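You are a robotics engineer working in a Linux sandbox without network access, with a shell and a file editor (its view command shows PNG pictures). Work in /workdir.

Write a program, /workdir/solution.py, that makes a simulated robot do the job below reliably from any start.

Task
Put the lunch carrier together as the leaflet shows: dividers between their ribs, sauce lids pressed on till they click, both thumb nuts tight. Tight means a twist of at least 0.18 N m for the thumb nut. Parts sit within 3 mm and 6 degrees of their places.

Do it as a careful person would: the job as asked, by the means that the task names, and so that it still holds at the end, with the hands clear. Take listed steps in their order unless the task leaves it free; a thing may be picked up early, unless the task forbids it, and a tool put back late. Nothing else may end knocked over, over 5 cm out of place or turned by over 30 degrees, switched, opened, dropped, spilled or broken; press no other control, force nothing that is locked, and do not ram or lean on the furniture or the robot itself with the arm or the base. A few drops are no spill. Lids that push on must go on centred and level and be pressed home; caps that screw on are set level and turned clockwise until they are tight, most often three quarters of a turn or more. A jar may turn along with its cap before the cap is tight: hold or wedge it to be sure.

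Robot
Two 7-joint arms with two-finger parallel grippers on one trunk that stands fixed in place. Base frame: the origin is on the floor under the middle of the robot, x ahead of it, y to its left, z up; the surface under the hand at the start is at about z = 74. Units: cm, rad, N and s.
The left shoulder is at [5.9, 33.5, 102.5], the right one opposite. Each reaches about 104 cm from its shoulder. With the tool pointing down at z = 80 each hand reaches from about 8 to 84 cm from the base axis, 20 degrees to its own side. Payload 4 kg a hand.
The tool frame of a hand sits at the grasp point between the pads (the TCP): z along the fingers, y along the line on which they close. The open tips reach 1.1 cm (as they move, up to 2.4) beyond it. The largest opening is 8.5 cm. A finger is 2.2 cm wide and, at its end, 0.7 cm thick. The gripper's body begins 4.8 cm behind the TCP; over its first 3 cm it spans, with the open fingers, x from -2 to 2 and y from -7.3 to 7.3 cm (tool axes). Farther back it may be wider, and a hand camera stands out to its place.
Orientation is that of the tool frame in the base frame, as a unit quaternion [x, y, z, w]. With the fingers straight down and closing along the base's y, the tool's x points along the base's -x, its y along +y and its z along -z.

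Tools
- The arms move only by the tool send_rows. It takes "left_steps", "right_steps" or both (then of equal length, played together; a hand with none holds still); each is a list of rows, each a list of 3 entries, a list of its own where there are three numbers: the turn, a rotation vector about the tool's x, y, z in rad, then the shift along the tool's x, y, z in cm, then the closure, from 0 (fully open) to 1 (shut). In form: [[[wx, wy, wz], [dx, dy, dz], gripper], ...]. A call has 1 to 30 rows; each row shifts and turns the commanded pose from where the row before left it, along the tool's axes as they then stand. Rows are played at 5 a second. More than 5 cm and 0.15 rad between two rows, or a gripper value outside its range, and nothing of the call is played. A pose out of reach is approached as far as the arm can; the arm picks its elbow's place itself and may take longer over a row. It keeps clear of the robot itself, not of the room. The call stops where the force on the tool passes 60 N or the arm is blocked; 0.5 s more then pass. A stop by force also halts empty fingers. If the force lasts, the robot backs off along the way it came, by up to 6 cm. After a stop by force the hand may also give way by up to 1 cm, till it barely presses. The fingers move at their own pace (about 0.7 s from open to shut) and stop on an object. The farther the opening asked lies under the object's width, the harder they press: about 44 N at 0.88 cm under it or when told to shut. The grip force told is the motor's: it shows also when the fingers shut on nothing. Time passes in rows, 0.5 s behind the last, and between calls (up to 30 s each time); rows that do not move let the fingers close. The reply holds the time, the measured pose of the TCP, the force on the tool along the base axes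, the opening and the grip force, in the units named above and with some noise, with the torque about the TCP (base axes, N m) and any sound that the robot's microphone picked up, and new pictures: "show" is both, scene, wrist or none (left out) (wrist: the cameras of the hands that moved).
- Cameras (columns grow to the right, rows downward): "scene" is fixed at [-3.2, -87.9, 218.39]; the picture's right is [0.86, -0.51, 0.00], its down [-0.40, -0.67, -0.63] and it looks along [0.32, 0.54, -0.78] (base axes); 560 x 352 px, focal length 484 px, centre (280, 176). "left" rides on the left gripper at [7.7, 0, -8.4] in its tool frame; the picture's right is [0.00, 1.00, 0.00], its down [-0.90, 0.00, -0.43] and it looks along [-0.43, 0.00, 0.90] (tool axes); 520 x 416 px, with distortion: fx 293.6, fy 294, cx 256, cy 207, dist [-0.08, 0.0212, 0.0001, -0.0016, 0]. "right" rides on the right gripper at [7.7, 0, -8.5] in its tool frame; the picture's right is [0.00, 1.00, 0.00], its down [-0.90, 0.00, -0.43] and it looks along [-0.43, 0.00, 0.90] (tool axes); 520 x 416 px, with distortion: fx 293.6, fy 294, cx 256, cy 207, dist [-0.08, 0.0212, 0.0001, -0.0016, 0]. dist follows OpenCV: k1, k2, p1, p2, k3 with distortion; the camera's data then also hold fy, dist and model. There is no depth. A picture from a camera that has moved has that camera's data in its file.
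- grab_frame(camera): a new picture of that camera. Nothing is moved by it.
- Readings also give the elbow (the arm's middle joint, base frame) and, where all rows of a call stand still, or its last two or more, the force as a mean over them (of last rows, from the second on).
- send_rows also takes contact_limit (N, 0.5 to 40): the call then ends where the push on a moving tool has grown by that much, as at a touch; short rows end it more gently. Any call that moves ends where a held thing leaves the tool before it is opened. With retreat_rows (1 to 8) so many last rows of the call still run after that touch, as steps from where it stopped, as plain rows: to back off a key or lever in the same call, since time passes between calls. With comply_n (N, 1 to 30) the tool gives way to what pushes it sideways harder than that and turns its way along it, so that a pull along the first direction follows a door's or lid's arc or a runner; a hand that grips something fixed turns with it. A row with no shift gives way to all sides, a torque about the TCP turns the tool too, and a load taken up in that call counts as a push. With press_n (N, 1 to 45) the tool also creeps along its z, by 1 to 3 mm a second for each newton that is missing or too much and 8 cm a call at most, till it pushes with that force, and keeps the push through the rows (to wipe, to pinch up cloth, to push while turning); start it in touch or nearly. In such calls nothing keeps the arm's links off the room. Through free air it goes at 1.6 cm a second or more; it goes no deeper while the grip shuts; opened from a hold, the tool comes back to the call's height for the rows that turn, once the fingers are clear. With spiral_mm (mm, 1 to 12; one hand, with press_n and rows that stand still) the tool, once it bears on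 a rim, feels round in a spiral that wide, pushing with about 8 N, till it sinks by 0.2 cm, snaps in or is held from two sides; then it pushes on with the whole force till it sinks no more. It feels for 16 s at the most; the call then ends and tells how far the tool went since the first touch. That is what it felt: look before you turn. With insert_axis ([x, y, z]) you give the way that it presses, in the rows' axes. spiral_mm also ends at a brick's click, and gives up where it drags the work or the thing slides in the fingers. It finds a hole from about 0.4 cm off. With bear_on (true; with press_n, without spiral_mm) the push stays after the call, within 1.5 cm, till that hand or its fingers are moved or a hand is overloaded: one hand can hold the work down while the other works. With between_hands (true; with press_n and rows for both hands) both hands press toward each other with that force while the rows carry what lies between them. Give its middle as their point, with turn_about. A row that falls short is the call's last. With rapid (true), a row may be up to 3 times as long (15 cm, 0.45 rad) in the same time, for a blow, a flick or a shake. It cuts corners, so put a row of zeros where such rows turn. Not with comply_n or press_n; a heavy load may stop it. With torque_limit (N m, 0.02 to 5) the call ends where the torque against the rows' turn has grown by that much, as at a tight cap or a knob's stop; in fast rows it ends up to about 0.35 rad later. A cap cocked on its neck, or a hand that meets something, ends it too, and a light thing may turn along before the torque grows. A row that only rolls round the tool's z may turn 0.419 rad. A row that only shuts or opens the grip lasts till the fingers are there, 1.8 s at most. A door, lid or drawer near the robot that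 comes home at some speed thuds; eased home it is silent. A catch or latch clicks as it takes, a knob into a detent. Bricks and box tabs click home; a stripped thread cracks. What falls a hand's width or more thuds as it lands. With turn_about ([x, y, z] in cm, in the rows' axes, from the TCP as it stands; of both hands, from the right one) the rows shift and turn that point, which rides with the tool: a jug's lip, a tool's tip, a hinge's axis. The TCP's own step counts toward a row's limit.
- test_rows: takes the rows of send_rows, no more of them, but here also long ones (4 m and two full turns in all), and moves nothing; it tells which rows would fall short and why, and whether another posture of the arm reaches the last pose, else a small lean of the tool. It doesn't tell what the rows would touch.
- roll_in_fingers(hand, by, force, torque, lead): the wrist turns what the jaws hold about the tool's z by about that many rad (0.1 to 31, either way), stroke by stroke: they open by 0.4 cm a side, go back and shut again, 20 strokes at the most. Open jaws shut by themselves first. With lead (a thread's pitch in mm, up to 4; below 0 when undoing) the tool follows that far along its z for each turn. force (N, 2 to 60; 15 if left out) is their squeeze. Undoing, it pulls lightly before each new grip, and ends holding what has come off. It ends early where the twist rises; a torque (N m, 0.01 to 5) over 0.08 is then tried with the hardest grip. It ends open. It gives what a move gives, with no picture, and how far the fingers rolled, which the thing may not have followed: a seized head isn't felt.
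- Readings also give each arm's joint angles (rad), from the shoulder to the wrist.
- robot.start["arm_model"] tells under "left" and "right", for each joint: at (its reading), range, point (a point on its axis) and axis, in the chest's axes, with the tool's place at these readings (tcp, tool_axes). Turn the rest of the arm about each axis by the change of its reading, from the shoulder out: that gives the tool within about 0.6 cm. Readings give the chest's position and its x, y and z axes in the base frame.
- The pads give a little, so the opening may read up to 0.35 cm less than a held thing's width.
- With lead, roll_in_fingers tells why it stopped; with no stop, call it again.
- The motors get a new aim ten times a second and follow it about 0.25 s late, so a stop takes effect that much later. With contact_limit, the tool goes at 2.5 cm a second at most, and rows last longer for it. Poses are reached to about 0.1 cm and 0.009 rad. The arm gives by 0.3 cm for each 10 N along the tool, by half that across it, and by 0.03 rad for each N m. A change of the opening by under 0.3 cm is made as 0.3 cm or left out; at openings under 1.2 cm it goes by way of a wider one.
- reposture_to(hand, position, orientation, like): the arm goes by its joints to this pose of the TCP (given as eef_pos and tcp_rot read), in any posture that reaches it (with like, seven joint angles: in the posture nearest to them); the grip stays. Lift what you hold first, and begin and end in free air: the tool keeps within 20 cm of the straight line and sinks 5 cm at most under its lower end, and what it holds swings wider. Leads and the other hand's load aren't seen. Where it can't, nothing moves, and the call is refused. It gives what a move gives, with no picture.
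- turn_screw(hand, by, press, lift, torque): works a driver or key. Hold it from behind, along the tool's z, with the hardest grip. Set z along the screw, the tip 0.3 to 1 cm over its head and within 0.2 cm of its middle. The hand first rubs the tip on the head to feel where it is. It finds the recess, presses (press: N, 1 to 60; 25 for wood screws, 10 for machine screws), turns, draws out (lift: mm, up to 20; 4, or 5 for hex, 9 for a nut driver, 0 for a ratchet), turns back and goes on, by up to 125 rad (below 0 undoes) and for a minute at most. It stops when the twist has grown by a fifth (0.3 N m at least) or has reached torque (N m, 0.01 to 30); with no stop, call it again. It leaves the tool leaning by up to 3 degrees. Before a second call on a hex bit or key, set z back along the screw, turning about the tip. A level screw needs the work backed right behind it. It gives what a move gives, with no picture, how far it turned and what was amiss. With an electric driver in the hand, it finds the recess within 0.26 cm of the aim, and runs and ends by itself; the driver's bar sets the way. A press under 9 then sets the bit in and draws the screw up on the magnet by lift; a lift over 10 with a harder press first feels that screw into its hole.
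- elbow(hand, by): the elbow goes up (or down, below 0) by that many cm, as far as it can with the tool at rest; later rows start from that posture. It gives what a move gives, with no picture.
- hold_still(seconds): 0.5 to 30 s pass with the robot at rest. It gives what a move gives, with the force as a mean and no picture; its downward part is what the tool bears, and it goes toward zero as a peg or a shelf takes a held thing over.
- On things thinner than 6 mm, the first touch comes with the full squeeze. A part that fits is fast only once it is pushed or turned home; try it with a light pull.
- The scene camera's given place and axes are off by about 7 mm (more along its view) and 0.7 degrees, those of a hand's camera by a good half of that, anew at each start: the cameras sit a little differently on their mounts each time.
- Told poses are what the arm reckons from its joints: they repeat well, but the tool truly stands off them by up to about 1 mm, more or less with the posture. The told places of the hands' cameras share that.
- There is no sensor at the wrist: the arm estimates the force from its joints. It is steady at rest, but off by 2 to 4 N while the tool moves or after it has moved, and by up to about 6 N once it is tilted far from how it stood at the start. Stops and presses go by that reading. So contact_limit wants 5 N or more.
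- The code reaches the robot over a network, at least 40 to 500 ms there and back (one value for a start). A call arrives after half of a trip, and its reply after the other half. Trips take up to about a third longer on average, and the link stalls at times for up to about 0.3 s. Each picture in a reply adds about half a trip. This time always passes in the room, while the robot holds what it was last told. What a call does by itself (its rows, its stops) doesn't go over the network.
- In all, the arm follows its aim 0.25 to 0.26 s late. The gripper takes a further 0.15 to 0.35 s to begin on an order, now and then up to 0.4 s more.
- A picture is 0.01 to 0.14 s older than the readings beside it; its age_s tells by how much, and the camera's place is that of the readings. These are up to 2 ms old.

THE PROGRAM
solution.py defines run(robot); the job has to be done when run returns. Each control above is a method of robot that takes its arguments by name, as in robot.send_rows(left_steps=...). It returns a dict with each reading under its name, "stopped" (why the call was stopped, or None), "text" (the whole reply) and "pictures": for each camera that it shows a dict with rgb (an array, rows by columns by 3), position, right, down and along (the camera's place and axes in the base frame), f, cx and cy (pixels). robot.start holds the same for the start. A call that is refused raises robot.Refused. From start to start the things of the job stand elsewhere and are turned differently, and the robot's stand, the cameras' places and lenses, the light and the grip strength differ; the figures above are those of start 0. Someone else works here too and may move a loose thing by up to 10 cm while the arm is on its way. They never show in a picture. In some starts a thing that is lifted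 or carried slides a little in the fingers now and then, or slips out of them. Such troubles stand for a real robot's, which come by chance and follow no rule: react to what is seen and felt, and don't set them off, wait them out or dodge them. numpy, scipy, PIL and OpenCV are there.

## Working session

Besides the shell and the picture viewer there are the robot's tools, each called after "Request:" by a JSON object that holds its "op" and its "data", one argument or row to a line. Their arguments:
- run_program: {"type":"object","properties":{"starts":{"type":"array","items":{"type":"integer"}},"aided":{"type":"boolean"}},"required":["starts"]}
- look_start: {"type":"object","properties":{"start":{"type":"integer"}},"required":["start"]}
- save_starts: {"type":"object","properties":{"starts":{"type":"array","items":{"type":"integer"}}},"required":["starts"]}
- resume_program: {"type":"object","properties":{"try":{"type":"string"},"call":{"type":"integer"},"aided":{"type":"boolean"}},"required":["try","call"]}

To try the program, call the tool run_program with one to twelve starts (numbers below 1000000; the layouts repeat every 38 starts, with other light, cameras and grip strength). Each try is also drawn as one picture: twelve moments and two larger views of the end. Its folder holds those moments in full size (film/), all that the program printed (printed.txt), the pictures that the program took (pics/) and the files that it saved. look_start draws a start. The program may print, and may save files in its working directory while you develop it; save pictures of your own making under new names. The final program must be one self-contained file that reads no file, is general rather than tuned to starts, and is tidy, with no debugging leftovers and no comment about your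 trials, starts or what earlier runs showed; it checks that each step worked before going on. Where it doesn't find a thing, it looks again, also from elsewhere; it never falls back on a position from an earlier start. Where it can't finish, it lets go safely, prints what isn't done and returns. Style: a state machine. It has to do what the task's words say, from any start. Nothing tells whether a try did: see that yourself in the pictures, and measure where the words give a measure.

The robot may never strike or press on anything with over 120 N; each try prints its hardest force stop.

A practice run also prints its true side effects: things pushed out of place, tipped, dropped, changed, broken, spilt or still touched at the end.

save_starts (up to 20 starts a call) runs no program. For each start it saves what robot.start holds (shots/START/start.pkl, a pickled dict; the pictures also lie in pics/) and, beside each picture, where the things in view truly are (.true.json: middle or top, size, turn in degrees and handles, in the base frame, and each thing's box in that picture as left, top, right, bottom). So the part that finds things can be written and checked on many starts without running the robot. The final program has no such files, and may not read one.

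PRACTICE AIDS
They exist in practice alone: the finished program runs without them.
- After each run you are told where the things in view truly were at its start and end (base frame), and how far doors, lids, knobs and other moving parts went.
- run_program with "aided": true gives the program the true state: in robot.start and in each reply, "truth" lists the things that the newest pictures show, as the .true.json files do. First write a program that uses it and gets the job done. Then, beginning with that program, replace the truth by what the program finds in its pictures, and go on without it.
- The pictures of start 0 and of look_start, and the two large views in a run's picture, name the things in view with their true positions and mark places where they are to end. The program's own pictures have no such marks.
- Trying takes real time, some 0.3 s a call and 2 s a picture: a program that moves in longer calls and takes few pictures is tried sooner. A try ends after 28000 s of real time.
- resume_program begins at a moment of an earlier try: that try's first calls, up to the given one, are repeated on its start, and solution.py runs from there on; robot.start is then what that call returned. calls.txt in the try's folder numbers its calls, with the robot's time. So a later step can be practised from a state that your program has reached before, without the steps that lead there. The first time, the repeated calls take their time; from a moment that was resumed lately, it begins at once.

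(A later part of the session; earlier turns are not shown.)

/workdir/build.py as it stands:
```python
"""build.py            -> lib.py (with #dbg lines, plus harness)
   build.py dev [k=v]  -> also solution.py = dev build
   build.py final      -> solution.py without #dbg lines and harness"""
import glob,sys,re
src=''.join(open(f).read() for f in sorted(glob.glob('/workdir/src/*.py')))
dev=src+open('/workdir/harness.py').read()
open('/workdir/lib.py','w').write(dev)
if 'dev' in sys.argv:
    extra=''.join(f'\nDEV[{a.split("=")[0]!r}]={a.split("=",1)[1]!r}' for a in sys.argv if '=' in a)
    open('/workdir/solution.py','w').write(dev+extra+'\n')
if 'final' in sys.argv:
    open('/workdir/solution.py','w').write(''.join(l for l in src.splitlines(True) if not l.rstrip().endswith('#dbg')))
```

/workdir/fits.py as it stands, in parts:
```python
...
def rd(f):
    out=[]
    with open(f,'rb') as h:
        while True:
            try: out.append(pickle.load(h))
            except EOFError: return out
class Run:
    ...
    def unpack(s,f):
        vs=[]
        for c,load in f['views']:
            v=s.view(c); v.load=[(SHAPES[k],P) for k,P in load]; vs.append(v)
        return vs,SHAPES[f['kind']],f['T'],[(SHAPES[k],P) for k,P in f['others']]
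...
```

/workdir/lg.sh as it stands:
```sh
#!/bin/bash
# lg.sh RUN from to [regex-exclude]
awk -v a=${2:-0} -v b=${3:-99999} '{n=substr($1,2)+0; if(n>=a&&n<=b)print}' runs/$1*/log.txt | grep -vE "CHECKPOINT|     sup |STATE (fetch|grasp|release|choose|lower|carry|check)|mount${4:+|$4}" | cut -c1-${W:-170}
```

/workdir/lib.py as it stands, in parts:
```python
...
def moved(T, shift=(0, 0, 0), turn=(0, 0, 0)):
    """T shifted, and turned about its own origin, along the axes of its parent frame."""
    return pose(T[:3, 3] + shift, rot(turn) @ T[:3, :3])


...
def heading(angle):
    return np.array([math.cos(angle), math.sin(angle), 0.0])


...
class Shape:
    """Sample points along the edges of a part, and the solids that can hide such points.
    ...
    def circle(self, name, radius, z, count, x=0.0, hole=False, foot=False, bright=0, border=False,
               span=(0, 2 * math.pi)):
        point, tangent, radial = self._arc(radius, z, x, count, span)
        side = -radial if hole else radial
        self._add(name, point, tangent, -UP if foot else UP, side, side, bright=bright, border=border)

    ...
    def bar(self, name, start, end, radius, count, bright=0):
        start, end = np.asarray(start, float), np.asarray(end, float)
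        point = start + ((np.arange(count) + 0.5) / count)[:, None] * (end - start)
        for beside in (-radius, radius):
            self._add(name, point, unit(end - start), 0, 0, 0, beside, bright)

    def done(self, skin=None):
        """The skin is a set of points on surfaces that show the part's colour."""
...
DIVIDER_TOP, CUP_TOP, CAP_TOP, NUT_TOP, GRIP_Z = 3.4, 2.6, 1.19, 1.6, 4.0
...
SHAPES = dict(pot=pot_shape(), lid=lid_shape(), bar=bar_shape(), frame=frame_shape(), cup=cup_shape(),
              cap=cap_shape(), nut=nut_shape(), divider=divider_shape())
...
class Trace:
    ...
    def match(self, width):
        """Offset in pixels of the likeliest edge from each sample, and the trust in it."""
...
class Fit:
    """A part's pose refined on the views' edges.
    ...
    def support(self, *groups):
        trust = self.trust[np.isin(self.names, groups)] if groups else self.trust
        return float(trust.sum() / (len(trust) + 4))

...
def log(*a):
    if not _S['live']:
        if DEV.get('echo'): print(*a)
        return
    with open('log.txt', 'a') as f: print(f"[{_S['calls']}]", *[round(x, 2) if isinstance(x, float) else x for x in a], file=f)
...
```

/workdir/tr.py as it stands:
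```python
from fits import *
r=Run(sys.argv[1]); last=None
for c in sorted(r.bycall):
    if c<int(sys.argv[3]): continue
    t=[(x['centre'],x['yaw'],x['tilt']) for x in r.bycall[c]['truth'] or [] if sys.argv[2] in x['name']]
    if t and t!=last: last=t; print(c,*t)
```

```bash
cd /workdir && python tr.py 024_start24 frame 400;  python tr.py 024_start24 "handle" 440;  python tr.py 024_start24 "nut" 440
```

```text
401 ([52.2, 8.0, 83.8], -45.0, 0)
442 ([52.2, 8.1, 83.8], -45.0, 0)
483 ([56.5, 10.2, 83.8], -89.0, 0)
562 ([56.4, 10.4, 83.8], -91.0, 0)
612 ([56.4, 10.4, 83.8], -92.0, 0)
651 ([56.1, 10.6, 83.8], -93.0, 0)
653 ([56.0, 10.7, 83.8], -93.0, 0)
442 ([52.2, 8.0, 94.2], -45.0, 0)
483 ([56.6, 10.2, 94.2], -89.0, 0)
562 ([56.5, 10.4, 94.2], -91.0, 0)
612 ([56.4, 10.4, 94.2], -92.0, 0)
651 ([56.0, 10.6, 94.1], -93.0, 0)
653 ([55.9, 10.6, 94.1], -93.0, 0)
442 ([52.7, -24.9, 75.6], 178.0, 0) ([52.5, -30.7, 75.6], 178.0, 0)
457 ([52.7, -24.9, 75.6], 178.0, 0) ([52.4, -30.8, 79.1], 171.0, 0)
459 ([52.7, -24.9, 75.6], 178.0, 0) ([48.9, 0.0, 99.1], -158.0, 0)
461 ([52.7, -24.9, 75.6], 178.0, 0) ([56.9, 3.3, 95.1], -159.0, 0)
483 ([52.7, -24.9, 75.6], 178.0, 0) ([56.6, 3.6, 93.0], 69.0, 0)
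496 ([52.7, -24.9, 79.1], 177.0, 1) ([56.6, 3.6, 93.0], 69.0, 0)
498 ([45.8, 3.0, 99.1], -157.0, 1) ([56.6, 3.6, 93.0], 69.0, 0)
500 ([47.2, 9.9, 102.1], -130.0, 1) ([56.6, 3.6, 93.0], 69.0, 0)
502 ([52.4, 11.9, 102.1], 141.0, 1) ([56.6, 3.6, 93.0], 69.0, 0)
504 ([56.7, 6.7, 102.1], 51.0, 1) ([56.6, 3.6, 93.0], 69.0, 0)
508 ([45.9, 3.2, 99.0], -157.0, 1) ([56.6, 3.6, 93.0], 69.0, 0)
510 ([47.2, 9.8, 102.0], -129.0, 1) ([56.6, 3.6, 93.0], 69.0, 0)
512 ([52.3, 11.9, 102.1], 141.0, 1) ([56.6, 3.6, 93.0], 69.0, 0)
514 ([56.9, 6.7, 102.1], 51.0, 1) ([56.6, 3.6, 93.0], 69.0, 0)
518 ([57.9, -8.0, 77.2], 38.0, 1) ([56.6, 3.6, 93.0], 69.0, 0)
524 ([57.9, -8.0, 75.6], 38.0, 0) ([56.6, 3.6, 93.0], 69.0, 0)
539 ([57.9, -8.0, 79.1], 38.0, 1) ([56.6, 3.6, 93.0], 69.0, 0)
542 ([48.6, 13.9, 96.1], 114.0, 0) ([56.6, 3.6, 93.0], 69.0, 0)
544 ([56.5, 16.9, 95.1], 113.0, 1) ([56.6, 3.6, 93.0], 69.0, 0)
562 ([56.5, 17.0, 93.0], 15.0, 0) ([56.3, 3.8, 93.0], 67.0, 0)
612 ([56.6, 17.0, 93.0], 20.0, 0) ([56.2, 3.8, 92.9], 154.0, 0)
651 ([56.4, 17.2, 92.9], -37.0, 0) ([55.7, 4.0, 92.9], 169.0, 0)
653 ([56.3, 17.3, 92.9], -37.0, 0) ([55.7, 4.1, 92.9], 171.0, 0)
```

```bash
cd /workdir && W=200 ./lg.sh 024_start9 640 716; grep -E "^\[(65[0-9]|66[0-5])\]" runs/024_start9/moves.txt | cut -c1-200; python tr.py 024_start9 nut 600; echo; W=200 ./lg.sh 024_start17 520 612;  python tr.py 024_start17 frame 420; python tr.py 024_start17 nut 500
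```

```text
[648]   run down 20 0.08 [-1.2  2.2  0.3]
[655]   refit nut 49.07,3.91,92.13 yaw 134.9 tilt 0.1 moved [-0.14  0.11 -0.05] sup 0.32 108 [0.05 0.05 0.05]
[655]   refit frame 53.66,-0.79,73.93 yaw 133.8 tilt 0.2 moved [-0.23  0.   -0.03] sup 0.47 131 [0.05 0.04 0.07]
[655]   rel [ 0.02 -0.01 -0.02] tilt 0.12 yaw 0.0
[655] STATE steady nut 1522.9
[659]   refit frame 53.85,-0.62,73.95 yaw 136.1 tilt 0.1 moved [0.19 0.16 0.02] sup 0.5 55 [0.06 0.07 0.14]
[659]   brace 1.93 48.37,4.12,94.23 yaw -15.0 tilt 35.0
[665]   on nut left 2.92 [-0.3  1.8  1.6]
[665] SETBACK the fingers did not close on the nut
[665] STATE recover None 1544.3
[669] STATE steady None 1550.8
[674]   refit frame 53.70,-0.78,73.95 yaw 135.1 tilt 0.1 moved [-0.15 -0.16  0.  ] sup 0.41 63 [0.06 0.07 0.14]
[674]   brace 2.11 48.85,4.61,94.23 yaw -75.0 tilt 35.0
[681]   on nut left 2.89 [-0.4  1.9  0.8]
[681] SETBACK the fingers did not close on the nut
[681] STATE recover None 1580.6
[685] STATE steady None 1587.6
[691]   refit frame 53.76,-0.82,74.01 yaw 134.0 tilt 0.1 moved [ 0.06 -0.04  0.05] sup 0.54 77 [0.05 0.06 0.05]
[691]   brace 1.54 49.01,4.68,94.23 yaw -75.0 tilt 35.0
[698]   on nut left 2.92 [-1.   2.1  1.7]
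[698] SETBACK the fingers did not close on the nut
[698] STATE recover None 1623.6
[702] STATE steady None 1630.1
[708]   refit frame 53.77,-0.80,74.01 yaw 133.6 tilt 0.1 moved [0.01 0.02 0.  ] sup 0.66 48 [0.08 0.08 0.06]
[708]   brace 1.37 49.04,4.70,94.23 yaw -75.0 tilt 35.0
[715]   on nut left 2.75 [-0.7  4.   1.5]
[716]   on nut right 2.59 [-2.1 -0.3  2.2]
[716] STATE tighten None 1665.9
[650] send_rows right 6 {} [49.07, 3.75, 100.53] F [1.1, 1.0, -0.1] T [0.03, 0.16, 0.0] gap 3.48 0.0  | 
[651] send_rows right 2 {} [49.09, 3.74, 100.54] F [0.8, 0.9, -0.4] T [0.04, 0.12, 0.0] gap 8.53 0.2  | 
[652] send_rows right 1 {'show': 'wrist'} [49.09, 3.74, 100.54] F [0.8, 1.0, -0.3] T [0.03, 0.11, 0.0] gap 8.53 0.0  | 
[653] send_rows right 7 {} [59.03, 5.03, 101.07] F [-0.9, -0.3, -0.3] T [0.08, -0.21, -0.07] gap 8.53 0.2  | 
[654] send_rows right 2 {} [59.02, 5.04, 101.11] F [-0.8, -0.2, -0.5] T [0.07, -0.17, -0.07] gap 8.53 0.1  | 
[655] send_rows right 1 {'show': 'wrist'} [59.01, 5.04, 101.1] F [-1.0, -0.2, -0.6] T [0.07, -0.2, -0.07] gap 8.53 0.1  | 
[656] send_rows right 8 {} [50.36, -8.91, 101.55] F [1.8, 1.3, -0.3] T [-0.07, 0.35, -0.1] gap 8.53 0.2  | 
[657] send_rows right 1 {'show': 'wrist'} [50.38, -8.86, 101.5] F [1.8, 1.4, 0.0] T [-0.07, 0.37, -0.13] gap 8.53 0.1  | 
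[658] send_rows right 6 {} [58.28, -5.51, 101.01] F [0.8, 1.3, 2.3] T [-0.12, 0.13, -0.18] gap 8.53 0.1  | 
[659] send_rows right 1 {'show': 'wrist'} [58.29, -5.54, 101.08] F [0.8, 1.1, 1.6] T [-0.02, 0.16, -0.14] gap 8.53 0.0  | 
[660] send_rows left 20 {} [48.31, 4.12, 98.13] F [0.4, 2.0, 1.0] T [-0.33, 0.26, -0.1] gap 4.43 0.0  | 
[661] send_rows left 1 {} [48.36, 4.1, 96.77] F [0.6, 2.1, 0.7] T [-0.16, 0.33, -0.2] gap 4.43 0.1  | 
[662] send_rows left 6 {'contact_limit': 8} [48.41, 4.09, 94.2] F [0.4, 1.9, 0.2] T [-0.32, 0.25, -0.16] gap 4.43 0.1  | 
[663] send_rows right 5 {} [58.56, -5.26, 97.5] F [-0.2, -0.2, 4.0] T [0.13, -0.1, -0.05] gap 4.43 0.0  | 
[664] send_rows right 5 {'contact_limit': 8} [58.59, -5.23, 94.91] F [-0.5, 0.0, 1.6] T [0.06, -0.08, 0.04] gap 4.43 0.2  | 
[665] send_rows left 2 {} [48.34, 4.12, 94.3] F [-0.3, 1.8, 1.6] T [-0.45, 0.19, -0.41] gap 2.92 37.7  | 
616 ([58.7, -5.5, 93.0], -128.0, 0) ([50.9, -42.0, 75.6], 79.0, 0)
630 ([58.7, -5.5, 93.0], -128.0, 0) ([50.9, -42.0, 79.2], 80.0, 1)
632 ([58.7, -5.5, 93.0], -128.0, 0) ([59.6, 5.2, 99.1], 108.0, 1)
634 ([58.7, -5.5, 93.0], -128.0, 0) ([49.3, 3.7, 95.1], 110.0, 1)
652 ([58.4, -5.6, 93.0], -129.0, 0) ([49.1, 3.9, 93.0], -89.0, 0)
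672 ([58.4, -5.6, 93.0], -129.0, 0) ([49.1, 3.8, 93.0], -88.0, 0)
689 ([58.4, -5.6, 93.0], -129.0, 0) ([49.2, 3.9, 93.0], -89.0, 0)
706 ([58.4, -5.7, 93.0], -130.0, 0) ([49.3, 3.9, 93.0], -90.0, 0)
753 ([57.7, -4.5, 92.9], -129.0, 0) ([48.9, 5.3, 93.0], -74.0, 0)
755 ([57.5, -4.1, 92.9], -128.0, 0) ([48.7, 5.7, 93.0], -71.0, 0)
757 ([57.2, -3.5, 92.9], -127.0, 0) ([48.5, 6.4, 93.0], -67.0, 0)
759 ([56.9, -3.3, 92.9], -126.0, 0) ([48.4, 6.8, 93.0], -65.0, 0)
761 ([56.6, -2.9, 92.9], -125.0, 0) ([48.2, 7.3, 93.0], -62.0, 0)
763 ([56.4, -2.7, 92.9], -126.0, 0) ([48.1, 7.6, 93.0], -59.0, 0)
765 ([56.2, -2.3, 92.9], -125.0, 0) ([47.9, 8.0, 93.0], -54.0, 0)
767 ([56.2, -2.3, 92.9], -125.0, 0) ([48.0, 8.1, 93.0], -54.0, 0)
804 ([56.2, -2.2, 92.9], -125.0, 0) ([48.0, 8.2, 92.9], 103.0, 0)

[525]   refit nut 45.95,16.53,92.25 yaw 130.5 tilt 0.3 moved [-0.13  0.15 -0.01] sup 0.42 108 [0.05 0.04 0.05]
[525]   refit frame 50.01,11.34,74.01 yaw 128.0 tilt 0.0 moved [-0.34 -0.02 -0.02] sup 0.51 124 [0.04 0.04 0.13]
[525]   rel [0.   0.01 0.02] tilt 0.33 yaw 0.0
[525] STATE steady nut 1353.4
[529]   refit frame 50.00,11.35,74.01 yaw 127.8 tilt 0.0 moved [-0.01  0.01  0.  ] sup 0.57 52 [0.05 0.06 0.15]
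[529]   brace 3.5 45.57,17.23,94.35 yaw -60.0 tilt 35.0
[536]   on nut left 2.51 [1.2 1.2 1. ]
[537]   on nut right 2.44 [-2.2  0.7  0.5]
[537] STATE tighten None 1384.2
[540]   stroke 100.35 0.34 [-0.21  0.37  0.25] [ 1.5 -3.6  1.1] 2.41  False
[543]   stroke 100.55 0.22 [0.03 0.15 0.25] [ 1.8 -1.4  0.9] 2.57  False
[546]   stroke 97.45 0.13 [0.   0.37 0.34] [-0.1 -0.6  0.2] 2.44  True
[549]   twist 0.11 
[550]   twist 0.32 
[554] STATE steady None 1432.1
[560]   refit frame 49.48,11.60,74.02 yaw 128.0 tilt 0.0 moved [-0.52  0.26  0.01] sup 0.29 78 [0.06 0.06 0.14]
[560]   rods [0.4217383513759578, 0.20266798907476893]
[560]   carrier 50.00,11.32,74.01 yaw 118.8 tilt 0.0
[560] SETBACK the carrier has moved
[560] STATE recover None 1451.2
[560] STATE steady None 1451.2
[564]   refit frame 49.26,11.85,74.03 yaw 117.2 tilt 0.1 moved [-0.74  0.53  0.01] sup 0.33 81 [0.08 0.07 0.15]
[564]   brace 2.97 52.64,5.32,94.33 yaw 120.0 tilt 35.0
[569] SETBACK the fingers met something
[569] STATE recover None 1474.9
[571] STATE steady None 1478.3
[577]   refit frame 49.28,11.80,74.08 yaw 117.4 tilt 0.0 moved [ 0.02 -0.05  0.05] sup 0.27 85 [0.08 0.05 0.08]
[577]   rods [0.3314885174489157, 0.18624077565069194]
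[577]   carrier 50.20,11.24,74.03 yaw 118.7 tilt 0.1
[577] SETBACK the carrier has moved
[577] STATE recover None 1494.0
[577] STATE steady None 1494.0
[581]   refit frame 50.46,11.66,74.03 yaw 121.8 tilt 0.0 moved [0.26 0.43 0.  ] sup 0.54 38 [0.08 0.07 0.14]
[581]   brace 2.96 54.30,5.38,94.33 yaw 120.0 tilt 35.0
[588] SETBACK the fingers met something
[588] STATE recover None 1520.6
[592] STATE steady None 1527.5
[598]   refit frame 50.23,11.53,74.05 yaw 123.9 tilt 0.0 moved [-0.23 -0.13  0.02] sup 0.46 82 [0.06 0.04 0.14]
[598]   rods [0.5964497724477441, 0.08292776337026198]
[598]   carrier 50.18,11.51,74.03 yaw 124.8 tilt 0.0
[598] SETBACK the carrier has moved
[598] STATE recover None 1543.5
[598] STATE steady None 1543.5
[602]   refit frame 49.98,11.36,74.02 yaw 126.2 tilt 0.0 moved [-0.2  -0.15 -0.01] sup 0.44 59 [0.06 0.05 0.15]
[602]   brace 2.86 54.41,5.49,94.33 yaw 135.0 tilt 35.0
[609]   on nut right 2.48 [0.8 1.1 0.4]
[610]   on nut left 2.41 [-1.   0.8  0.5]
[610] STATE tighten None 1572.1
423 ([50.1, 11.0, 83.8], -45.0, 0)
435 ([50.0, 11.1, 83.8], -45.0, 0)
483 ([50.4, 11.3, 83.8], -49.0, 0)
522 ([50.0, 11.3, 83.8], -52.0, 0)
558 ([50.0, 11.3, 83.8], -53.0, 0)
575 ([50.0, 11.4, 83.8], -53.0, 0)
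635 ([50.0, 11.4, 83.8], -54.0, 0)
500 ([46.1, 16.4, 95.2], -61.0, 0) ([54.7, 6.3, 93.0], 112.0, 0)
522 ([45.9, 16.5, 93.0], -118.0, 0) ([54.1, 6.1, 93.0], 110.0, 0)
558 ([46.0, 16.6, 93.0], -120.0, 0) ([53.9, 6.1, 92.9], -166.0, 0)
575 ([46.0, 16.6, 93.0], -120.0, 0) ([53.9, 6.1, 92.9], -165.0, 0)
635 ([46.1, 16.7, 92.9], 161.0, 0) ([53.8, 6.1, 92.9], -162.0, 0)
```

```bash
cd /workdir && W=200 ./lg.sh 024_start17 415 452; python tr.py 024_start17 handle 400 | head; python tr.py 024_start17 frame 380 | head -5; echo; W=200 ./lg.sh 024_start21 222 300;  python tr.py 024_start21 frame 200 | head; python tr.py 024_start21 "red" 220 | head -20;  grep -E "^\[(23[5-9]|24[0-2])\]" runs/024_start21/moves.txt | cut -c1-200
```

```text
[415]   refit bar 49.78,-6.74,74.76 yaw 84.9 tilt 0.2 moved [-0.05 -0.02 -0.01] sup 0.53 105 [0.04 0.03 0.11]
[417]   refit bar 49.82,-6.72,74.80 yaw 85.0 tilt 0.4 moved [0.04 0.02 0.04] sup 0.53 225 [0.02 0.02 0.06]
[419]   last look [-0.02 -0.   -0.04] 0.58 120
[421]   at grasp [-0.   -0.   -0.01] gap 1.55 37.6
[423]   held bar [-0.09 -0.03  0.54] [ 0.49  3.22 -0.32] 1.55
[425]   held bar [ 0.09 -0.03  0.02] [ 0.12 -0.36  0.56] 1.55
[425]   refit frame 50.08,11.09,74.01 yaw 135.0 tilt 0.0 moved [ 0.02  0.05 -0.03] sup 0.68 93 [0.04 0.05 0.05]
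[427]   held bar [-0.02 -0.01  0.  ] [ 0.09 -0.19  0.16] 1.55
[427]   refit frame 50.08,11.10,74.00 yaw 134.9 tilt 0.0 moved [-0.    0.01 -0.01] sup 0.66 117 [0.03 0.04 0.05]
[428]   settled [ 0.   -0.02  2.2 ] [ 0.25 -0.13  0.07] [ 0.2 -0.2 -0.6]
[431]   seated [ 0.03 -0.09  0.32] [ 1.4 -1.6 -0.3]
[431] SETBACK it does not go in
[431] STATE recover bar 1010.3
[435]   held bar [ 0.21 -0.06  0.27] [ 0.85  0.31 -0.09] 1.58
[435]   refit frame 50.08,11.08,74.00 yaw 135.0 tilt 0.0 moved [ 0.   -0.02 -0.  ] sup 0.67 92 [0.04 0.05 0.06]
[437]   held bar [-0.02 -0.02  0.01] [ 0.18 -0.34  0.11] 1.58
[437]   refit frame 50.07,11.08,74.00 yaw 135.0 tilt 0.0 moved [-0.01  0.    0.  ] sup 0.65 118 [0.03 0.04 0.06]
[438]   settled [ 0.02 -0.02  2.22] [-0.01 -0.01  0.17] [-0.1 -0.6 -1.3]
[440]   seated [ 0.04 -0.02 -0.12] [-0.3 -1.7  1.4]
[447]   refit bar 50.08,11.18,91.77 yaw 135.4 tilt 0.7 moved [-0.01  0.12  0.1 ] sup 0.62 209 [0.02 0.02 0.04]
[447]   refit frame 50.07,11.08,74.01 yaw 134.9 tilt 0.0 moved [-0.   -0.    0.01] sup 0.51 153 [0.04 0.04 0.06]
[447]   rel [ 0.08 -0.06 -0.03] tilt 0.74 yaw 0.45
[447] ==  nut right 3.75 0.00,0.00,2.84 yaw -75.0 tilt 0.0 to 54.73,6.42,92.23 yaw 134.9 tilt 0.0
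[449]   refit nut 49.05,-25.06,74.85 yaw 3.0 tilt 2.1 moved [-0.02  0.02  0.16] sup 0.72 54 [0.08 0.04 0.2 ]
[451]   refit nut 49.10,-25.05,74.79 yaw 3.0 tilt 1.4 moved [ 0.05  0.01 -0.06] sup 0.73 108 [0.04 0.04 0.06]
410 ([49.8, -6.8, 77.2], -95.0, 0)
423 ([49.8, -6.8, 80.7], -95.0, 0)
425 ([46.3, 3.4, 97.9], -46.0, 3)
427 ([50.0, 11.1, 97.0], -45.0, 3)
435 ([46.4, 3.5, 97.7], -45.0, 2)
437 ([50.0, 11.1, 97.1], -45.0, 2)
444 ([50.0, 11.1, 94.2], -45.0, 0)
483 ([50.4, 11.4, 94.2], -49.0, 0)
522 ([50.0, 11.4, 94.2], -52.0, 0)
558 ([49.9, 11.4, 94.2], -54.0, 0)
381 ([50.1, 11.0, 83.8], -45.0, 0)
435 ([50.0, 11.1, 83.8], -45.0, 0)
483 ([50.4, 11.3, 83.8], -49.0, 0)
522 ([50.0, 11.3, 83.8], -52.0, 0)
558 ([50.0, 11.3, 83.8], -53.0, 0)

[223]   refit red pot 70.92,44.07,74.69 yaw 134.9 tilt 0.5 moved [-0.06  0.03  0.01] sup 0.77 207 [0.05 0.05 0.04]
[225]   refit red pot 70.96,44.10,74.74 yaw 134.9 tilt 0.1 moved [0.04 0.02 0.05] sup 0.71 413 [0.03 0.02 0.02]
[228]   last look [-0.01 -0.02 -0.03] 0.71 147
[230]   at grasp [-0.02 -0.01  0.01] gap 0.44 22.6
[232]   held red pot [-0.01  0.06 -0.  ] [ 0.19 -0.06  0.18] 0.44
[234]   held red pot [-0.02  0.    0.02] [-0.24 -0.29 -0.04] 0.44
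[234]   refit frame 53.02,7.06,73.93 yaw 135.0 tilt 0.1 moved [0.01 0.01 0.01] sup 0.58 84 [0.05 0.07 0.1 ]
[236]   held red pot [ 0.02  0.01 -0.01] [-0.07  0.18  0.03] 0.44
[236]   refit frame 52.98,7.07,73.92 yaw 135.0 tilt 0.2 moved [-0.04  0.01 -0.01] sup 0.58 136 [0.04 0.04 0.09]
[237]   settled [ 0.02 -0.    3.15] [0.14 0.16 0.17] [ 0.   1.6 -2.9]
[240]   seated [ 0.02 -0.04  0.52] [-2.6  1.9 -0.6]
[240] SETBACK it does not go in
[240] STATE recover red pot 543.4
[244]   held red pot [-0.1  -0.01  0.5 ] [-0.   -0.91  0.98] 0.44
[244]   refit frame 52.98,7.09,73.92 yaw 134.6 tilt 0.2 moved [0.   0.02 0.  ] sup 0.54 84 [0.06 0.07 0.09]
[246]   held red pot [ 0.02  0.02 -0.  ] [-0.07  0.17  0.02] 0.44
[246]   refit frame 52.96,7.11,73.91 yaw 134.6 tilt 0.3 moved [-0.02  0.02 -0.01] sup 0.56 135 [0.04 0.04 0.09]
[248]   settled [-0.01 -0.01  3.23] [ 0.11 -0.18 -0.25] [-2.2  0.  -1.9]
[250]   seated [-0.   -0.   -0.01] [-1.3  1.9  4.7]
[257]   refit red pot 53.02,7.04,85.93 yaw 134.4 tilt 0.1 moved [0.01 0.   0.03] sup 0.62 389 [0.02 0.02 0.02]
[257]   refit frame 52.97,7.08,73.90 yaw 134.6 tilt 0.2 moved [ 0.01 -0.03 -0.01] sup 0.59 143 [0.04 0.04 0.05]
[257]   rel [-0.02  0.01  0.02] tilt 0.09 yaw 0.18
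[257] ==  yellow cup left 4.01 -1.15,1.15,3.28 yaw 45.0 tilt 0.0 to 54.69,5.32,86.23 yaw 134.4 tilt 0.0
[259]   refit yellow cup 58.14,32.88,74.66 yaw 2.9 tilt 0.7 moved [ 0.02  0.03 -0.05] sup 0.56 89 [0.05 0.05 0.15]
[261]   refit yellow cup 58.15,32.90,74.59 yaw 2.9 tilt 0.1 moved [ 0.01  0.02 -0.07] sup 0.58 179 [0.03 0.03 0.05]
[263]   last look [ 0.03 -0.    0.02] 0.56 75
[265]   at grasp [-0.    0.   -0.01] gap 0.6 23.4
[267]    STOP send_rows stopped in row 1 (left hand): the held thing left the tool; the commanded pose is now the measured one
[267] SETBACK it slipped out of the fingers
[267] STATE recover yellow cup 598.5
[269] STATE search yellow cup 602.2
[275]     candidates cup ['0.74 58.10,32.94,74.68 yaw 3.0 tilt 1.2']
[275]     candidates cup ['0.74 58.10,32.94,74.68 yaw 3.0 tilt 1.2']
[275]   located yellow cup 58.10,32.94,74.68 yaw 3.0 tilt 1.2 0.74
[275] ==  yellow cup left 4.01 -1.15,1.15,3.28 yaw 45.0 tilt 0.0 to 54.69,5.32,86.23 yaw 134.4 tilt 0.0
[278]   refit yellow cup 58.14,32.92,74.66 yaw 2.9 tilt 0.8 moved [ 0.04 -0.02 -0.02] sup 0.63 89 [0.05 0.05 0.13]
[280]   refit yellow cup 58.15,32.94,74.59 yaw 2.9 tilt 0.1 moved [ 0.01  0.02 -0.07] sup 0.55 179 [0.03 0.03 0.05]
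[282]   last look [ 0.01 -0.    0.03] 0.59 75
[284]   at grasp [ 0.03 -0.01  0.04] gap 0.6 24.0
[286]   held yellow cup [-0.09 -0.03 -0.03] [-0.28 -0.75 -0.  ] 0.6
[288]   held yellow cup [-0.01 -0.    0.01] [ 0.03 -0.16 -0.  ] 0.6
[288]   refit red pot 53.03,7.04,85.89 yaw 134.5 tilt 0.1 moved [ 0.02  0.01 -0.04] sup 0.69 201 [0.02 0.02 0.03]
[290]   held yellow cup [ 0.03  0.   -0.  ] [0.03 0.57 0.  ] 0.6
[290]   refit red pot 53.03,7.05,85.89 yaw 134.5 tilt 0.1 moved [ 0.    0.01 -0.01] sup 0.66 304 [0.02 0.02 0.02]
[295]   settled [0.02 0.01 0.82] [ 0.23 -0.1  -0.21] [1.7 1.9 0.3]
[297]   seated [-0.04 -0.03  0.  ] [0.  2.4 2.4]
202 ([53.1, 7.1, 83.8], -45.0, 0)
503 ([53.1, 7.2, 83.8], -46.0, 0)
542 ([52.9, 7.2, 83.8], -47.0, 0)
593 ([52.8, 7.2, 83.8], -48.0, 0)
619 ([52.8, 7.3, 83.8], -49.0, 0)
220 ([71.0, 44.2, 77.5], -45.0, 0)
232 ([70.9, 44.2, 81.0], -45.0, 0)
234 ([56.8, 14.9, 98.4], -45.0, 1)
236 ([53.1, 7.1, 92.4], -45.0, 0)
244 ([56.6, 14.9, 98.0], -46.0, 1)
246 ([53.1, 7.0, 92.4], -46.0, 1)
254 ([53.1, 7.1, 88.7], -45.0, 0)
301 ([53.1, 7.1, 88.7], -46.0, 0)
396 ([53.2, 7.0, 88.7], -46.0, 0)
503 ([53.2, 7.1, 88.7], -46.0, 0)
542 ([53.0, 7.3, 88.7], -47.0, 0)
593 ([52.9, 7.3, 88.7], -48.0, 0)
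619 ([52.8, 7.3, 88.7], -49.0, 0)
[235] send_rows left 13 {} [49.38, 3.43, 95.41] F [-0.3, 2.9, -2.9] T [-0.61, 0.19, 0.04] gap 0.44 23.0  | 
[236] send_rows left 1 {'show': 'wrist'} [49.42, 3.43, 95.46] F [-0.1, 2.9, -2.8] T [-0.62, 0.18, 0.06] gap 0.44 22.9  | 
[237] send_rows left 2 {'contact_limit': 10} [49.44, 3.43, 94.86] F [0.0, 1.6, -2.9] T [-0.44, 0.23, 0.01] gap 0.44 22.9  | 
[238] send_rows left 4 {'contact_limit': 6} [49.45, 3.4, 93.69] F [-1.2, -0.6, -1.7] T [-0.17, 0.29, 0.24] gap 0.44 22.6  | 
[239] send_rows left 4 {'contact_limit': 7} [49.45, 3.41, 92.25] F [-0.1, 1.0, -2.8] T [-0.35, 0.29, 0.08] gap 0.44 22.6 stopped in row 4 (left hand): the force on the tool changed by as much as was a
[240] send_rows left 2 {'contact_limit': 7} [49.44, 3.39, 92.23] F [-2.6, 1.9, -0.6] T [-0.47, -0.07, 0.04] gap 0.44 22.5 stopped in row 2 (left hand): the force on the tool changed by as much as was 
[241] send_rows left 3 {} [49.43, 3.39, 92.23] F [-1.9, 1.6, -1.2] T [-0.48, -0.07, 0.03] gap 0.44 22.2  | 
[242] send_rows left 5 {} [49.5, 3.44, 96.02] F [0.2, 2.2, -2.1] T [-0.51, 0.15, -0.01] gap 0.44 22.6  | 
```

```bash
cd /workdir && W=200 ./lg.sh 024_start19 462 545; python tr.py 024_start19 nut 460 | head -24; python tr.py 024_start19 frame 440 | head -4;  grep -E "^\[(47[3-9]|48[0-9]|49[0-7])\]" runs/024_start19/moves.txt | cut -c1-200
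```

```text
[462]   last look [-0.05  0.05  0.06] 0.48 54
[464]   at grasp [ 0.04 -0.04  0.01] gap 2.47 28.9
[466]   held nut [0. 0. 0.] [0. 0. 0.] 2.47
[468]   held nut [-0.02  0.   -0.03] [-0.04 -0.48  0.  ] 2.47
[468]   refit frame 52.20,8.08,73.99 yaw -45.1 tilt 0.0 moved [-0.03 -0.   -0.03] sup 0.51 61 [0.06 0.05 0.09]
[470]   held nut [ 0. -0. -0.] [ 0.04 -0.    0.  ] 2.47
[470]   refit frame 52.17,8.10,73.96 yaw -44.8 tilt 0.2 moved [-0.03  0.02 -0.03] sup 0.46 128 [0.04 0.04 0.09]
[475]   settled [ 0.05 -0.02  1.68] [ 0.11  0.46 -0.4 ] [-0.3  0.1 -0.2]
[475] STATE screw nut 881.2
[477]   on rod 1.45 [-0.5 -0.4  1.8]
[477] SETBACK it does not go on
[477] STATE recover nut 883.8
[481]   held nut [-0.02  0.01 -0.02] [0.05 0.06 0.  ] 2.39
[481]   refit frame 52.16,8.08,73.96 yaw -45.1 tilt 0.2 moved [-0.   -0.02 -0.  ] sup 0.5 61 [0.06 0.05 0.09]
[483]   held nut [ 0.15 -0.   -0.19] [ 0.05 -0.13  0.  ] 2.39
[483]   refit frame 52.17,8.11,73.97 yaw -44.6 tilt 0.1 moved [0.01 0.02 0.01] sup 0.51 131 [0.04 0.04 0.09]
[487]   settled [-0.01  0.01  1.65] [-0.07  0.01  0.25] [0.2 0.9 0.5]
[487] STATE screw nut 897.3
[488]   on rod 1.64 [-0.2  0.3  1. ]
[488] SETBACK it does not go on
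[488] STATE recover nut 898.5
[492]   held nut [-0.01  0.   -0.  ] [-0.03 -0.14 -0.  ] 2.39
[492]   refit frame 52.20,8.10,73.97 yaw -44.6 tilt 0.1 moved [ 0.03 -0.01 -0.  ] sup 0.49 61 [0.06 0.05 0.08]
[494]   held nut [ 0.   -0.01 -0.  ] [ 0.08 -0.03  0.  ] 2.39
[494]   refit frame 52.20,8.12,73.96 yaw -44.6 tilt 0.1 moved [-0.    0.02 -0.01] sup 0.5 131 [0.04 0.04 0.08]
[495]   settled [0.02 0.02 1.69] [ 0.11  0.16 -0.25] [ 0.6 -0.3  0.3]
[495] STATE screw nut 909.6
[496]   on rod 1.69 [ 0.6 -0.3  0.7]
[496] SETBACK it does not go on
[496] STATE recover nut 910.8
[500]   held nut [ 0.  0. -0.] [-0.02 -0.   -0.  ] 2.39
[500]   refit frame 52.19,8.10,73.96 yaw -44.7 tilt 0.2 moved [-0.01 -0.02 -0.  ] sup 0.55 60 [0.06 0.05 0.08]
[502]   held nut [-0.   -0.    0.01] [0.03 0.09 0.  ] 2.39
[502]   refit frame 52.18,8.09,73.97 yaw -44.7 tilt 0.2 moved [-0. -0.  0.] sup 0.51 132 [0.04 0.04 0.08]
[504]   settled [0.02 0.01 1.67] [-0.22 -0.1  -0.17] [ 0.1 -0.2 -0.6]
[504] STATE screw nut 922.7
[505]   on rod 1.67 [-0.5  0.  -0.7]
[505] SETBACK it does not go on
[505] STATE recover nut 923.9
[509]   held nut [0.   0.01 0.  ] [-0.06 -0.1  -0.  ] 2.39
[511]   set down 1.04 [-0.7  1.1  0.4]
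[518]   refit nut 56.12,-7.14,74.80 yaw 45.1 tilt 0.8 moved [ 0.11 -0.19 -0.24] sup 0.49 108 [0.05 0.04 0.05]
[518]   rel [ 0.12 -0.15  0.8 ] tilt 0.8 yaw 0.0
[518] ==  nut right 3.72 0.00,0.00,2.84 yaw -75.0 tilt 0.0 to 47.43,12.77,92.19 yaw -44.7 tilt 0.0
[520]   refit nut 51.52,-23.86,74.93 yaw -3.0 tilt 0.4 moved [0.06 0.06 0.17] sup 0.65 54 [0.08 0.05 0.2 ]
[522]   refit nut 51.46,-23.88,74.82 yaw -3.0 tilt 0.2 moved [-0.06 -0.01 -0.12] sup 0.61 108 [0.04 0.05 0.06]
[529]   last look [-0.06  0.04  0.06] 0.45 54
[531]   at grasp [ 0.02 -0.03  0.01] gap 2.55 28.8
[533]   held nut [0. 0. 0.] [0. 0. 0.] 2.55
[535]   held nut [ 0.    0.02 -0.03] [-0.13 -0.5   0.  ] 2.55
[535]   refit frame 52.21,8.09,73.96 yaw -44.7 tilt 0.1 moved [ 0.03 -0.01 -0.  ] sup 0.51 60 [0.06 0.05 0.09]
[537]   held nut [ 0.01 -0.01 -0.  ] [ 0.02  0.06 -0.  ] 2.55
[537]   refit frame 52.19,8.11,73.93 yaw -44.5 tilt 0.1 moved [-0.02  0.02 -0.03] sup 0.49 127 [0.04 0.04 0.1 ]
[542]   settled [0.   0.02 1.72] [0.02 0.34 0.4 ] [ 0.8  2.1 -2. ]
[542] STATE screw nut 987.4
[544]   on rod 0.73 [-0.2  0.5  0.5]
462 ([51.4, -23.9, 75.6], -89.0, 0) ([51.1, -30.9, 75.6], 179.0, 0)
466 ([51.4, -23.9, 75.6], -89.0, 0) ([51.2, -30.9, 79.1], 179.0, 1)
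468 ([51.4, -23.9, 75.6], -89.0, 0) ([52.0, 8.5, 99.0], -152.0, 1)
470 ([51.4, -23.9, 75.6], -89.0, 0) ([47.5, 12.7, 95.2], -152.0, 1)
481 ([51.4, -23.9, 75.6], -89.0, 0) ([51.8, 8.5, 99.1], -158.0, 0)
483 ([51.4, -23.9, 75.6], -89.0, 0) ([47.6, 12.8, 95.1], -158.0, 0)
492 ([51.4, -23.9, 75.6], -89.0, 0) ([51.9, 8.4, 99.0], -157.0, 0)
494 ([51.4, -23.9, 75.6], -89.0, 0) ([47.6, 12.6, 95.0], -158.0, 0)
500 ([51.4, -23.9, 75.6], -89.0, 0) ([51.9, 8.4, 99.1], -158.0, 0)
502 ([51.4, -23.9, 75.6], -89.0, 0) ([47.6, 12.6, 95.0], -158.0, 1)
509 ([51.4, -23.9, 75.6], -89.0, 0) ([56.1, -7.1, 76.9], -143.0, 1)
515 ([51.4, -23.9, 75.6], -89.0, 0) ([56.1, -7.2, 75.6], -143.0, 0)
533 ([51.5, -23.9, 79.1], -90.0, 1) ([56.1, -7.2, 75.6], -143.0, 0)
535 ([51.8, 8.5, 99.2], -56.0, 1) ([56.1, -7.2, 75.6], -143.0, 0)
537 ([47.5, 12.7, 95.1], -57.0, 1) ([56.1, -7.2, 75.6], -143.0, 0)
559 ([47.3, 12.8, 93.0], 138.0, 0) ([56.1, -7.2, 75.6], -143.0, 0)
572 ([47.3, 12.8, 93.0], 138.0, 0) ([56.1, -7.1, 79.1], -143.0, 0)
574 ([47.3, 12.8, 93.0], 138.0, 0) ([50.7, -2.3, 99.0], -144.0, 3)
576 ([47.3, 12.8, 93.0], 138.0, 0) ([56.6, 3.3, 95.0], -145.0, 3)
594 ([47.4, 12.8, 93.0], 138.0, 0) ([56.5, 3.2, 93.0], -167.0, 0)
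639 ([47.5, 13.0, 93.0], 143.0, 0) ([56.4, 3.3, 92.9], 15.0, 0)
668 ([47.5, 13.0, 92.9], -59.0, 0) ([56.4, 3.2, 92.9], 16.0, 0)
441 ([52.1, 8.1, 83.8], -44.0, 0)
509 ([52.1, 8.1, 83.8], -45.0, 0)
559 ([51.9, 8.1, 83.8], -46.0, 0)
594 ([52.0, 8.0, 83.8], -46.0, 0)
[473] send_rows right 1 {'contact_limit': 10} [47.57, 12.7, 96.65] F [0.4, -0.3, -0.3] T [-0.04, 0.03, 0.04] gap 2.47 28.7  | 
[474] send_rows right 1 {'contact_limit': 10} [47.59, 12.72, 96.7] F [-0.1, 0.3, -0.6] T [-0.16, -0.06, 0.01] gap 2.47 28.8  | 
[475] send_rows right 1 {'contact_limit': 10} [47.62, 12.7, 96.68] F [-0.3, 0.1, -0.2] T [-0.17, -0.11, -0.03] gap 2.47 28.7  | 
[476] send_rows right 6 {'contact_limit': 5} [47.6, 12.69, 96.46] F [-0.1, 0.1, 1.2] T [-0.21, -0.04, -0.02] gap 2.39 28.3 stopped in row 4 (right hand): the force on the tool changed by as much as wa
[477] send_rows right 5 {'contact_limit': 5} [47.59, 12.7, 96.45] F [-0.5, -0.4, 1.8] T [-0.18, -0.02, -0.04] gap 2.39 28.9 stopped in row 3 (right hand): the force on the tool changed by as much as w
[478] send_rows right 3 {} [47.6, 12.7, 96.46] F [-0.5, -0.3, 1.3] T [-0.14, -0.05, -0.05] gap 2.39 28.7  | 
[479] send_rows right 1 {} [47.58, 12.65, 97.85] F [-0.3, 0.2, -0.9] T [-0.12, -0.01, -0.01] gap 2.39 28.6  | 
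[480] send_rows right 9 {} [51.82, 8.52, 101.16] F [0.6, 0.4, -1.4] T [-0.16, 0.1, -0.08] gap 2.39 29.0  | 
[481] send_rows right 1 {'show': 'wrist'} [51.79, 8.54, 101.16] F [0.5, 0.4, -1.3] T [-0.16, 0.09, -0.08] gap 2.39 28.8  | 
[482] send_rows right 11 {} [47.58, 12.85, 97.18] F [1.4, 0.5, 1.7] T [-0.1, 0.07, 0.02] gap 2.39 28.5  | 
[483] send_rows right 1 {'show': 'wrist'} [47.57, 12.85, 97.18] F [1.6, 0.5, 1.5] T [-0.1, 0.1, 0.02] gap 2.39 28.9  | 
[484] send_rows right 2 {'contact_limit': 10} [47.65, 12.56, 96.5] F [0.6, 1.0, 1.2] T [-0.16, 0.11, 0.03] gap 2.39 29.2  | 
[485] send_rows right 1 {'contact_limit': 10} [47.54, 12.67, 96.5] F [0.9, 1.1, 0.9] T [-0.19, 0.16, 0.0] gap 2.39 28.7  | 
[486] send_rows right 1 {'contact_limit': 10} [47.49, 12.56, 96.44] F [0.9, 0.8, 1.0] T [-0.15, 0.15, 0.01] gap 2.39 28.7  | 
[487] send_rows right 1 {'contact_limit': 10} [47.55, 12.63, 96.45] F [0.2, 0.9, 0.5] T [-0.2, 0.09, -0.02] gap 2.39 28.7  | 
[488] send_rows right 6 {'contact_limit': 5} [47.53, 12.64, 96.44] F [-0.2, 0.3, 1.0] T [-0.19, 0.03, -0.03] gap 2.39 29.0 stopped in row 3 (right hand): the force on the tool changed by as much as wa
[489] send_rows right 3 {} [47.53, 12.65, 96.44] F [-0.3, 0.4, 0.4] T [-0.18, 0.03, -0.02] gap 2.39 28.4  | 
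[490] send_rows right 1 {} [47.51, 12.59, 97.93] F [0.1, 0.3, -2.4] T [-0.05, -0.02, -0.08] gap 2.39 28.7  | 
[491] send_rows right 9 {} [51.91, 8.43, 101.05] F [-1.2, 0.7, 0.5] T [-0.12, -0.19, -0.08] gap 2.39 28.6  | 
[492] send_rows right 1 {'show': 'wrist'} [51.9, 8.44, 101.06] F [-1.3, 0.7, 0.5] T [-0.11, -0.19, -0.07] gap 2.39 29.2  | 
[493] send_rows right 11 {} [47.64, 12.63, 97.01] F [1.2, 0.1, -0.3] T [-0.07, 0.13, 0.02] gap 2.39 28.9  | 
[494] send_rows right 1 {'show': 'wrist'} [47.64, 12.65, 97.02] F [1.1, 0.2, -0.4] T [-0.08, 0.12, 0.03] gap 2.39 29.4  | 
[495] send_rows right 2 {'contact_limit': 10} [47.6, 12.64, 96.47] F [0.6, -0.3, 0.3] T [-0.1, 0.04, 0.05] gap 2.39 28.9  | 
[496] send_rows right 6 {'contact_limit': 5} [47.6, 12.63, 96.47] F [0.6, -0.3, 0.7] T [-0.14, 0.07, 0.02] gap 2.39 28.9 stopped in row 3 (right hand): the force on the tool changed by as much as was 
[497] send_rows right 3 {} [47.6, 12.64, 96.47] F [0.6, -0.2, 0.2] T [-0.1, 0.08, -0.03] gap 2.39 28.7  | 
```

```bash
cd /workdir && cat > tr3.py <<'EOF'
from fits import *
import re
for d in sorted(glob.glob(f'runs/{sys.argv[1]}_start*')):
    calls=[int(re.match(r'\[(\d+)\]',l)[1]) for l in open(d+'/log.txt') if 'STATE tighten' in l]
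    if not calls: continue
    vs=rd(d+'/views.pk'); out=[]
    for k,c in enumerate(calls+[9999]):
        for m in ([m for m in vs if (calls[k-1] if k else calls[0]-14)<m['call']<c][-1:]):
            T=m['truth'] or []
            fr=[x['yaw'] for x in T if 'frame' in x['name']]; nuts=sorted([x for x in T if 'nut' in x['name']],key=lambda x:x['centre'][1])
            out.append([ (round((n['yaw']-fr[0]+180)%360-180)) for n in nuts] if fr else None)
    print(d[9:],out)
EOF
python tr3.py 024; tail -5 runs/024_start24/calls.txt | cut -c1-200; python - <<'EOF'
import sys; sys.path.insert(0,'/workdir')
from fits import *
m=rd('/workdir/runs/024_start24/views.pk')[-1]
print([x for x in m['truth'] if 'nut' in x['name']])
EOF
```

```text
start12 [[46, 52], [60, 54], [60, -111]]
start13 [[49, 148], [47, 161], [48, -16]]
start16 [[157, 113], [80, 145], [80, -103]]
start17 [[162, -66], [-112, -67], [-108, -145]]
start19 [[-121, -176], [62, -170], [64, -11]]
start21 [[-73], [-59, 72], [-59, -100]]
start23 [[-114, -106], [-87, -78], [-85, 77]]
start24 [[158, 106], [-114, 112], [-96, 56]]
start28 [[-123, 61], [-100, 68], [-101, -104]]
start9 [[-84, -44], [-73, -2], [-73, 155]]
672 1579.4 s send_rows
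673 1581.4 s send_rows
674 1588.3 s send_rows
675 1590.7 s send_rows
676 1595.5 s send_rows
[{'name': 'thumb nut', 'centre': [56.3, 17.3, 92.9], 'size': [2.6, 2.6, 1.6], 'yaw': -37.0, 'tilt': 0, 'foot_top_z': [92.1, 93.7]}, {'name': 'thumb nut', 'centre': [55.7, 4.1, 92.9], 'size': [2.6, 2.6, 1.6], 'yaw': 171.0, 'tilt': 0, 'foot_top_z': [92.1, 93.7]}]
```

```bash
cd /workdir && export OMP_NUM_THREADS=1 && python build.py && cat > t20.py <<'EOF'
from fits import *
import lib
def nut(hole,sign,knurl=1.25):
    s = Shape()
    s.circle("rim", knurl, 1.54, 32, bright=sign, border=True)
    s.circle("wall", knurl, 0.54, 32, foot=True, bright=sign, border=True)
    s.bar("wall", (0, 0, 0.55), (0, 0, 1.5), knurl, 5, bright=sign)
    if hole: s.circle("hole", 0.41, NUT_TOP, hole, hole=True, bright=-1)
    s.solids += [("disc", 0.0, 1.15, 1.5), ("wall", 0.0, 1.15, 0.55, 1.5)]
    return s.done(SHAPES['nut'].skin)
V=dict(now=SHAPES['nut'],nohole=nut(0,1),nosign=nut(0,0),half=nut(6,1))
rows=[]
for d in sorted(glob.glob('runs/024_start*')):
    r=Run(d[5:]); r.d=d
    for f in r.fits:
        if f['kind']!='nut': continue
        vs,sh,T,o=r.unpack(f)
        tr=[np.array([*x['centre'][:2],x['foot_top_z'][0]]) for x in vs[-1].truth or [] if 'nut' in x['name']]
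        t=min(tr,key=lambda t:np.linalg.norm(t-T[:3,3]))
        where='hand' if vs[-1].gap<3 else 'rod' if t[2]>90 else 'table'
        res=[]
        for k,s in V.items():
            ft=Fit(vs,s,T,(.15,.1,.03,.03),o)
            off=[Fit(vs,s,moved(T,3*heading(a)),(.3,.3,.03,.03),o).support() for a in (0,2,4)] if where!='hand' else [0]
            res+=[ft.support(),max(off)]
        rows.append((d[9:],f['call'],where,np.linalg.norm((T[:3,3]-t)[:2]),T[2,3]-t[2],*res))
for w in ('hand','rod','table'):
    A=np.array([r[3:] for r in rows if r[2]==w])
    print(w,len(A),'err xy',np.percentile(A[:,0],[50,90,100]),'z',np.percentile(A[:,1],[0,50,100]))
    for i,k in enumerate(V): print('  ',k,np.percentile(A[:,2+2*i],[0,5,20,50]),'false',np.percentile(A[:,3+2*i],[50,90,100]))
for r in rows:
    if r[5]<.33: print(r[:3],np.array(r[3:]))
EOF
time python t20.py
```

```text
hand 93 err xy [0.062 0.142 0.242] z [-0.15   0.002  0.279]
   now [0.155 0.19  0.298 0.375] false [0. 0. 0.]
   nohole [0.207 0.255 0.367 0.463] false [0. 0. 0.]
   nosign [0.24  0.262 0.381 0.486] false [0. 0. 0.]
   half [0.176 0.218 0.33  0.418] false [0. 0. 0.]
rod 21 err xy [0.06  0.127 0.154] z [-0.074 -0.011  0.087]
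   now [0.231 0.325 0.392 0.492] false [0.067 0.099 0.101]
   nohole [0.225 0.372 0.39  0.51 ] false [0.088 0.109 0.13 ]
   nosign [0.279 0.429 0.443 0.517] false [0.103 0.148 0.167]
   half [0.226 0.356 0.379 0.5  ] false [0.075 0.102 0.113]
table 53 err xy [0.075 0.143 0.168] z [-0.159 -0.003  0.19 ]
   now [0.273 0.456 0.514 0.617] false [0.015 0.056 0.105]
   nohole [0.262 0.471 0.574 0.643] false [0.011 0.068 0.135]
   nosign [0.393 0.519 0.606 0.676] false [0.074 0.124 0.177]
   half [0.268 0.472 0.552 0.629] false [0.011 0.062 0.119]
('start12', 507, 'hand') [ 0.059 -0.02   0.263  0.     0.3    0.     0.309  0.     0.28   0.   ]
('start12', 509, 'hand') [ 0.036 -0.063  0.317  0.     0.388  0.     0.403  0.     0.335  0.   ]
('start13', 463, 'hand') [ 0.013 -0.009  0.273  0.     0.383  0.     0.402  0.     0.32   0.   ]
('start13', 500, 'hand') [ 0.089 -0.011  0.325  0.     0.343  0.     0.351  0.     0.317  0.   ]
('start13', 502, 'hand') [ 0.041 -0.029  0.325  0.     0.387  0.     0.396  0.     0.36   0.   ]
('start16', 544, 'hand') [ 0.063 -0.058  0.254  0.     0.299  0.     0.306  0.     0.276  0.   ]
('start17', 525, 'rod') [0.052 0.05  0.231 0.081 0.225 0.091 0.279 0.13  0.226 0.09 ]
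('start23', 494, 'hand') [ 0.056 -0.097  0.275  0.     0.365  0.     0.407  0.     0.309  0.   ]
('start23', 496, 'hand') [ 0.016 -0.068  0.255  0.     0.323  0.     0.332  0.     0.285  0.   ]
('start23', 498, 'hand') [ 0.053 -0.048  0.227  0.     0.291  0.     0.32   0.     0.254  0.   ]
('start24', 502, 'hand') [ 0.049 -0.027  0.318  0.     0.45   0.     0.469  0.     0.371  0.   ]
('start24', 504, 'hand') [ 0.168 -0.048  0.311  0.     0.414  0.     0.44   0.     0.364  0.   ]
('start24', 512, 'hand') [0.093 0.038 0.31  0.    0.436 0.    0.471 0.    0.369 0.   ]
('start24', 514, 'hand') [0.164 0.032 0.312 0.    0.417 0.    0.406 0.    0.354 0.   ]
('start24', 518, 'hand') [ 0.092 -0.016  0.33   0.     0.429  0.     0.448  0.     0.368  0.   ]
('start25', 466, 'hand') [ 0.053 -0.097  0.215  0.     0.3    0.     0.328  0.     0.252  0.   ]
('start25', 502, 'hand') [ 0.04  -0.02   0.314  0.     0.437  0.     0.47   0.     0.361  0.   ]
('start25', 504, 'hand') [ 0.067 -0.009  0.19   0.     0.257  0.     0.26   0.     0.216  0.   ]
('start25', 508, 'hand') [ 0.082 -0.064  0.189  0.     0.255  0.     0.261  0.     0.217  0.   ]
('start25', 512, 'hand') [ 0.084 -0.017  0.193  0.     0.255  0.     0.263  0.     0.219  0.   ]
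('start25', 516, 'hand') [ 0.078 -0.022  0.188  0.     0.255  0.     0.262  0.     0.219  0.   ]
('start25', 520, 'hand') [ 0.054 -0.097  0.272  0.     0.367  0.     0.411  0.     0.309  0.   ]
('start25', 529, 'table') [ 0.114 -0.041  0.273  0.022  0.262  0.013  0.393  0.075  0.268  0.015]
('start25', 548, 'hand') [0.059 0.067 0.302 0.    0.413 0.    0.462 0.    0.351 0.   ]
('start25', 550, 'hand') [ 0.031 -0.028  0.155  0.     0.207  0.     0.242  0.     0.176  0.   ]
('start25', 554, 'hand') [0.063 0.006 0.16  0.    0.209 0.    0.248 0.    0.186 0.   ]
('start25', 558, 'hand') [0.023 0.056 0.155 0.    0.218 0.    0.24  0.    0.181 0.   ]
('start28', 492, 'hand') [0.053 0.044 0.273 0.    0.263 0.    0.278 0.    0.273 0.   ]
('start9', 590, 'hand') [ 0.01  -0.03   0.296  0.     0.401  0.     0.486  0.     0.34   0.   ]
('start9', 630, 'hand') [0.091 0.073 0.28  0.    0.397 0.    0.451 0.    0.326 0.   ]
('start9', 634, 'hand') [0.096 0.032 0.216 0.    0.298 0.    0.307 0.    0.249 0.   ]
('start9', 655, 'rod') [ 0.033 -0.07   0.325  0.064  0.395  0.054  0.443  0.085  0.356  0.064]
real	0m36.280s
user	0m35.411s
sys	0m0.272s
```

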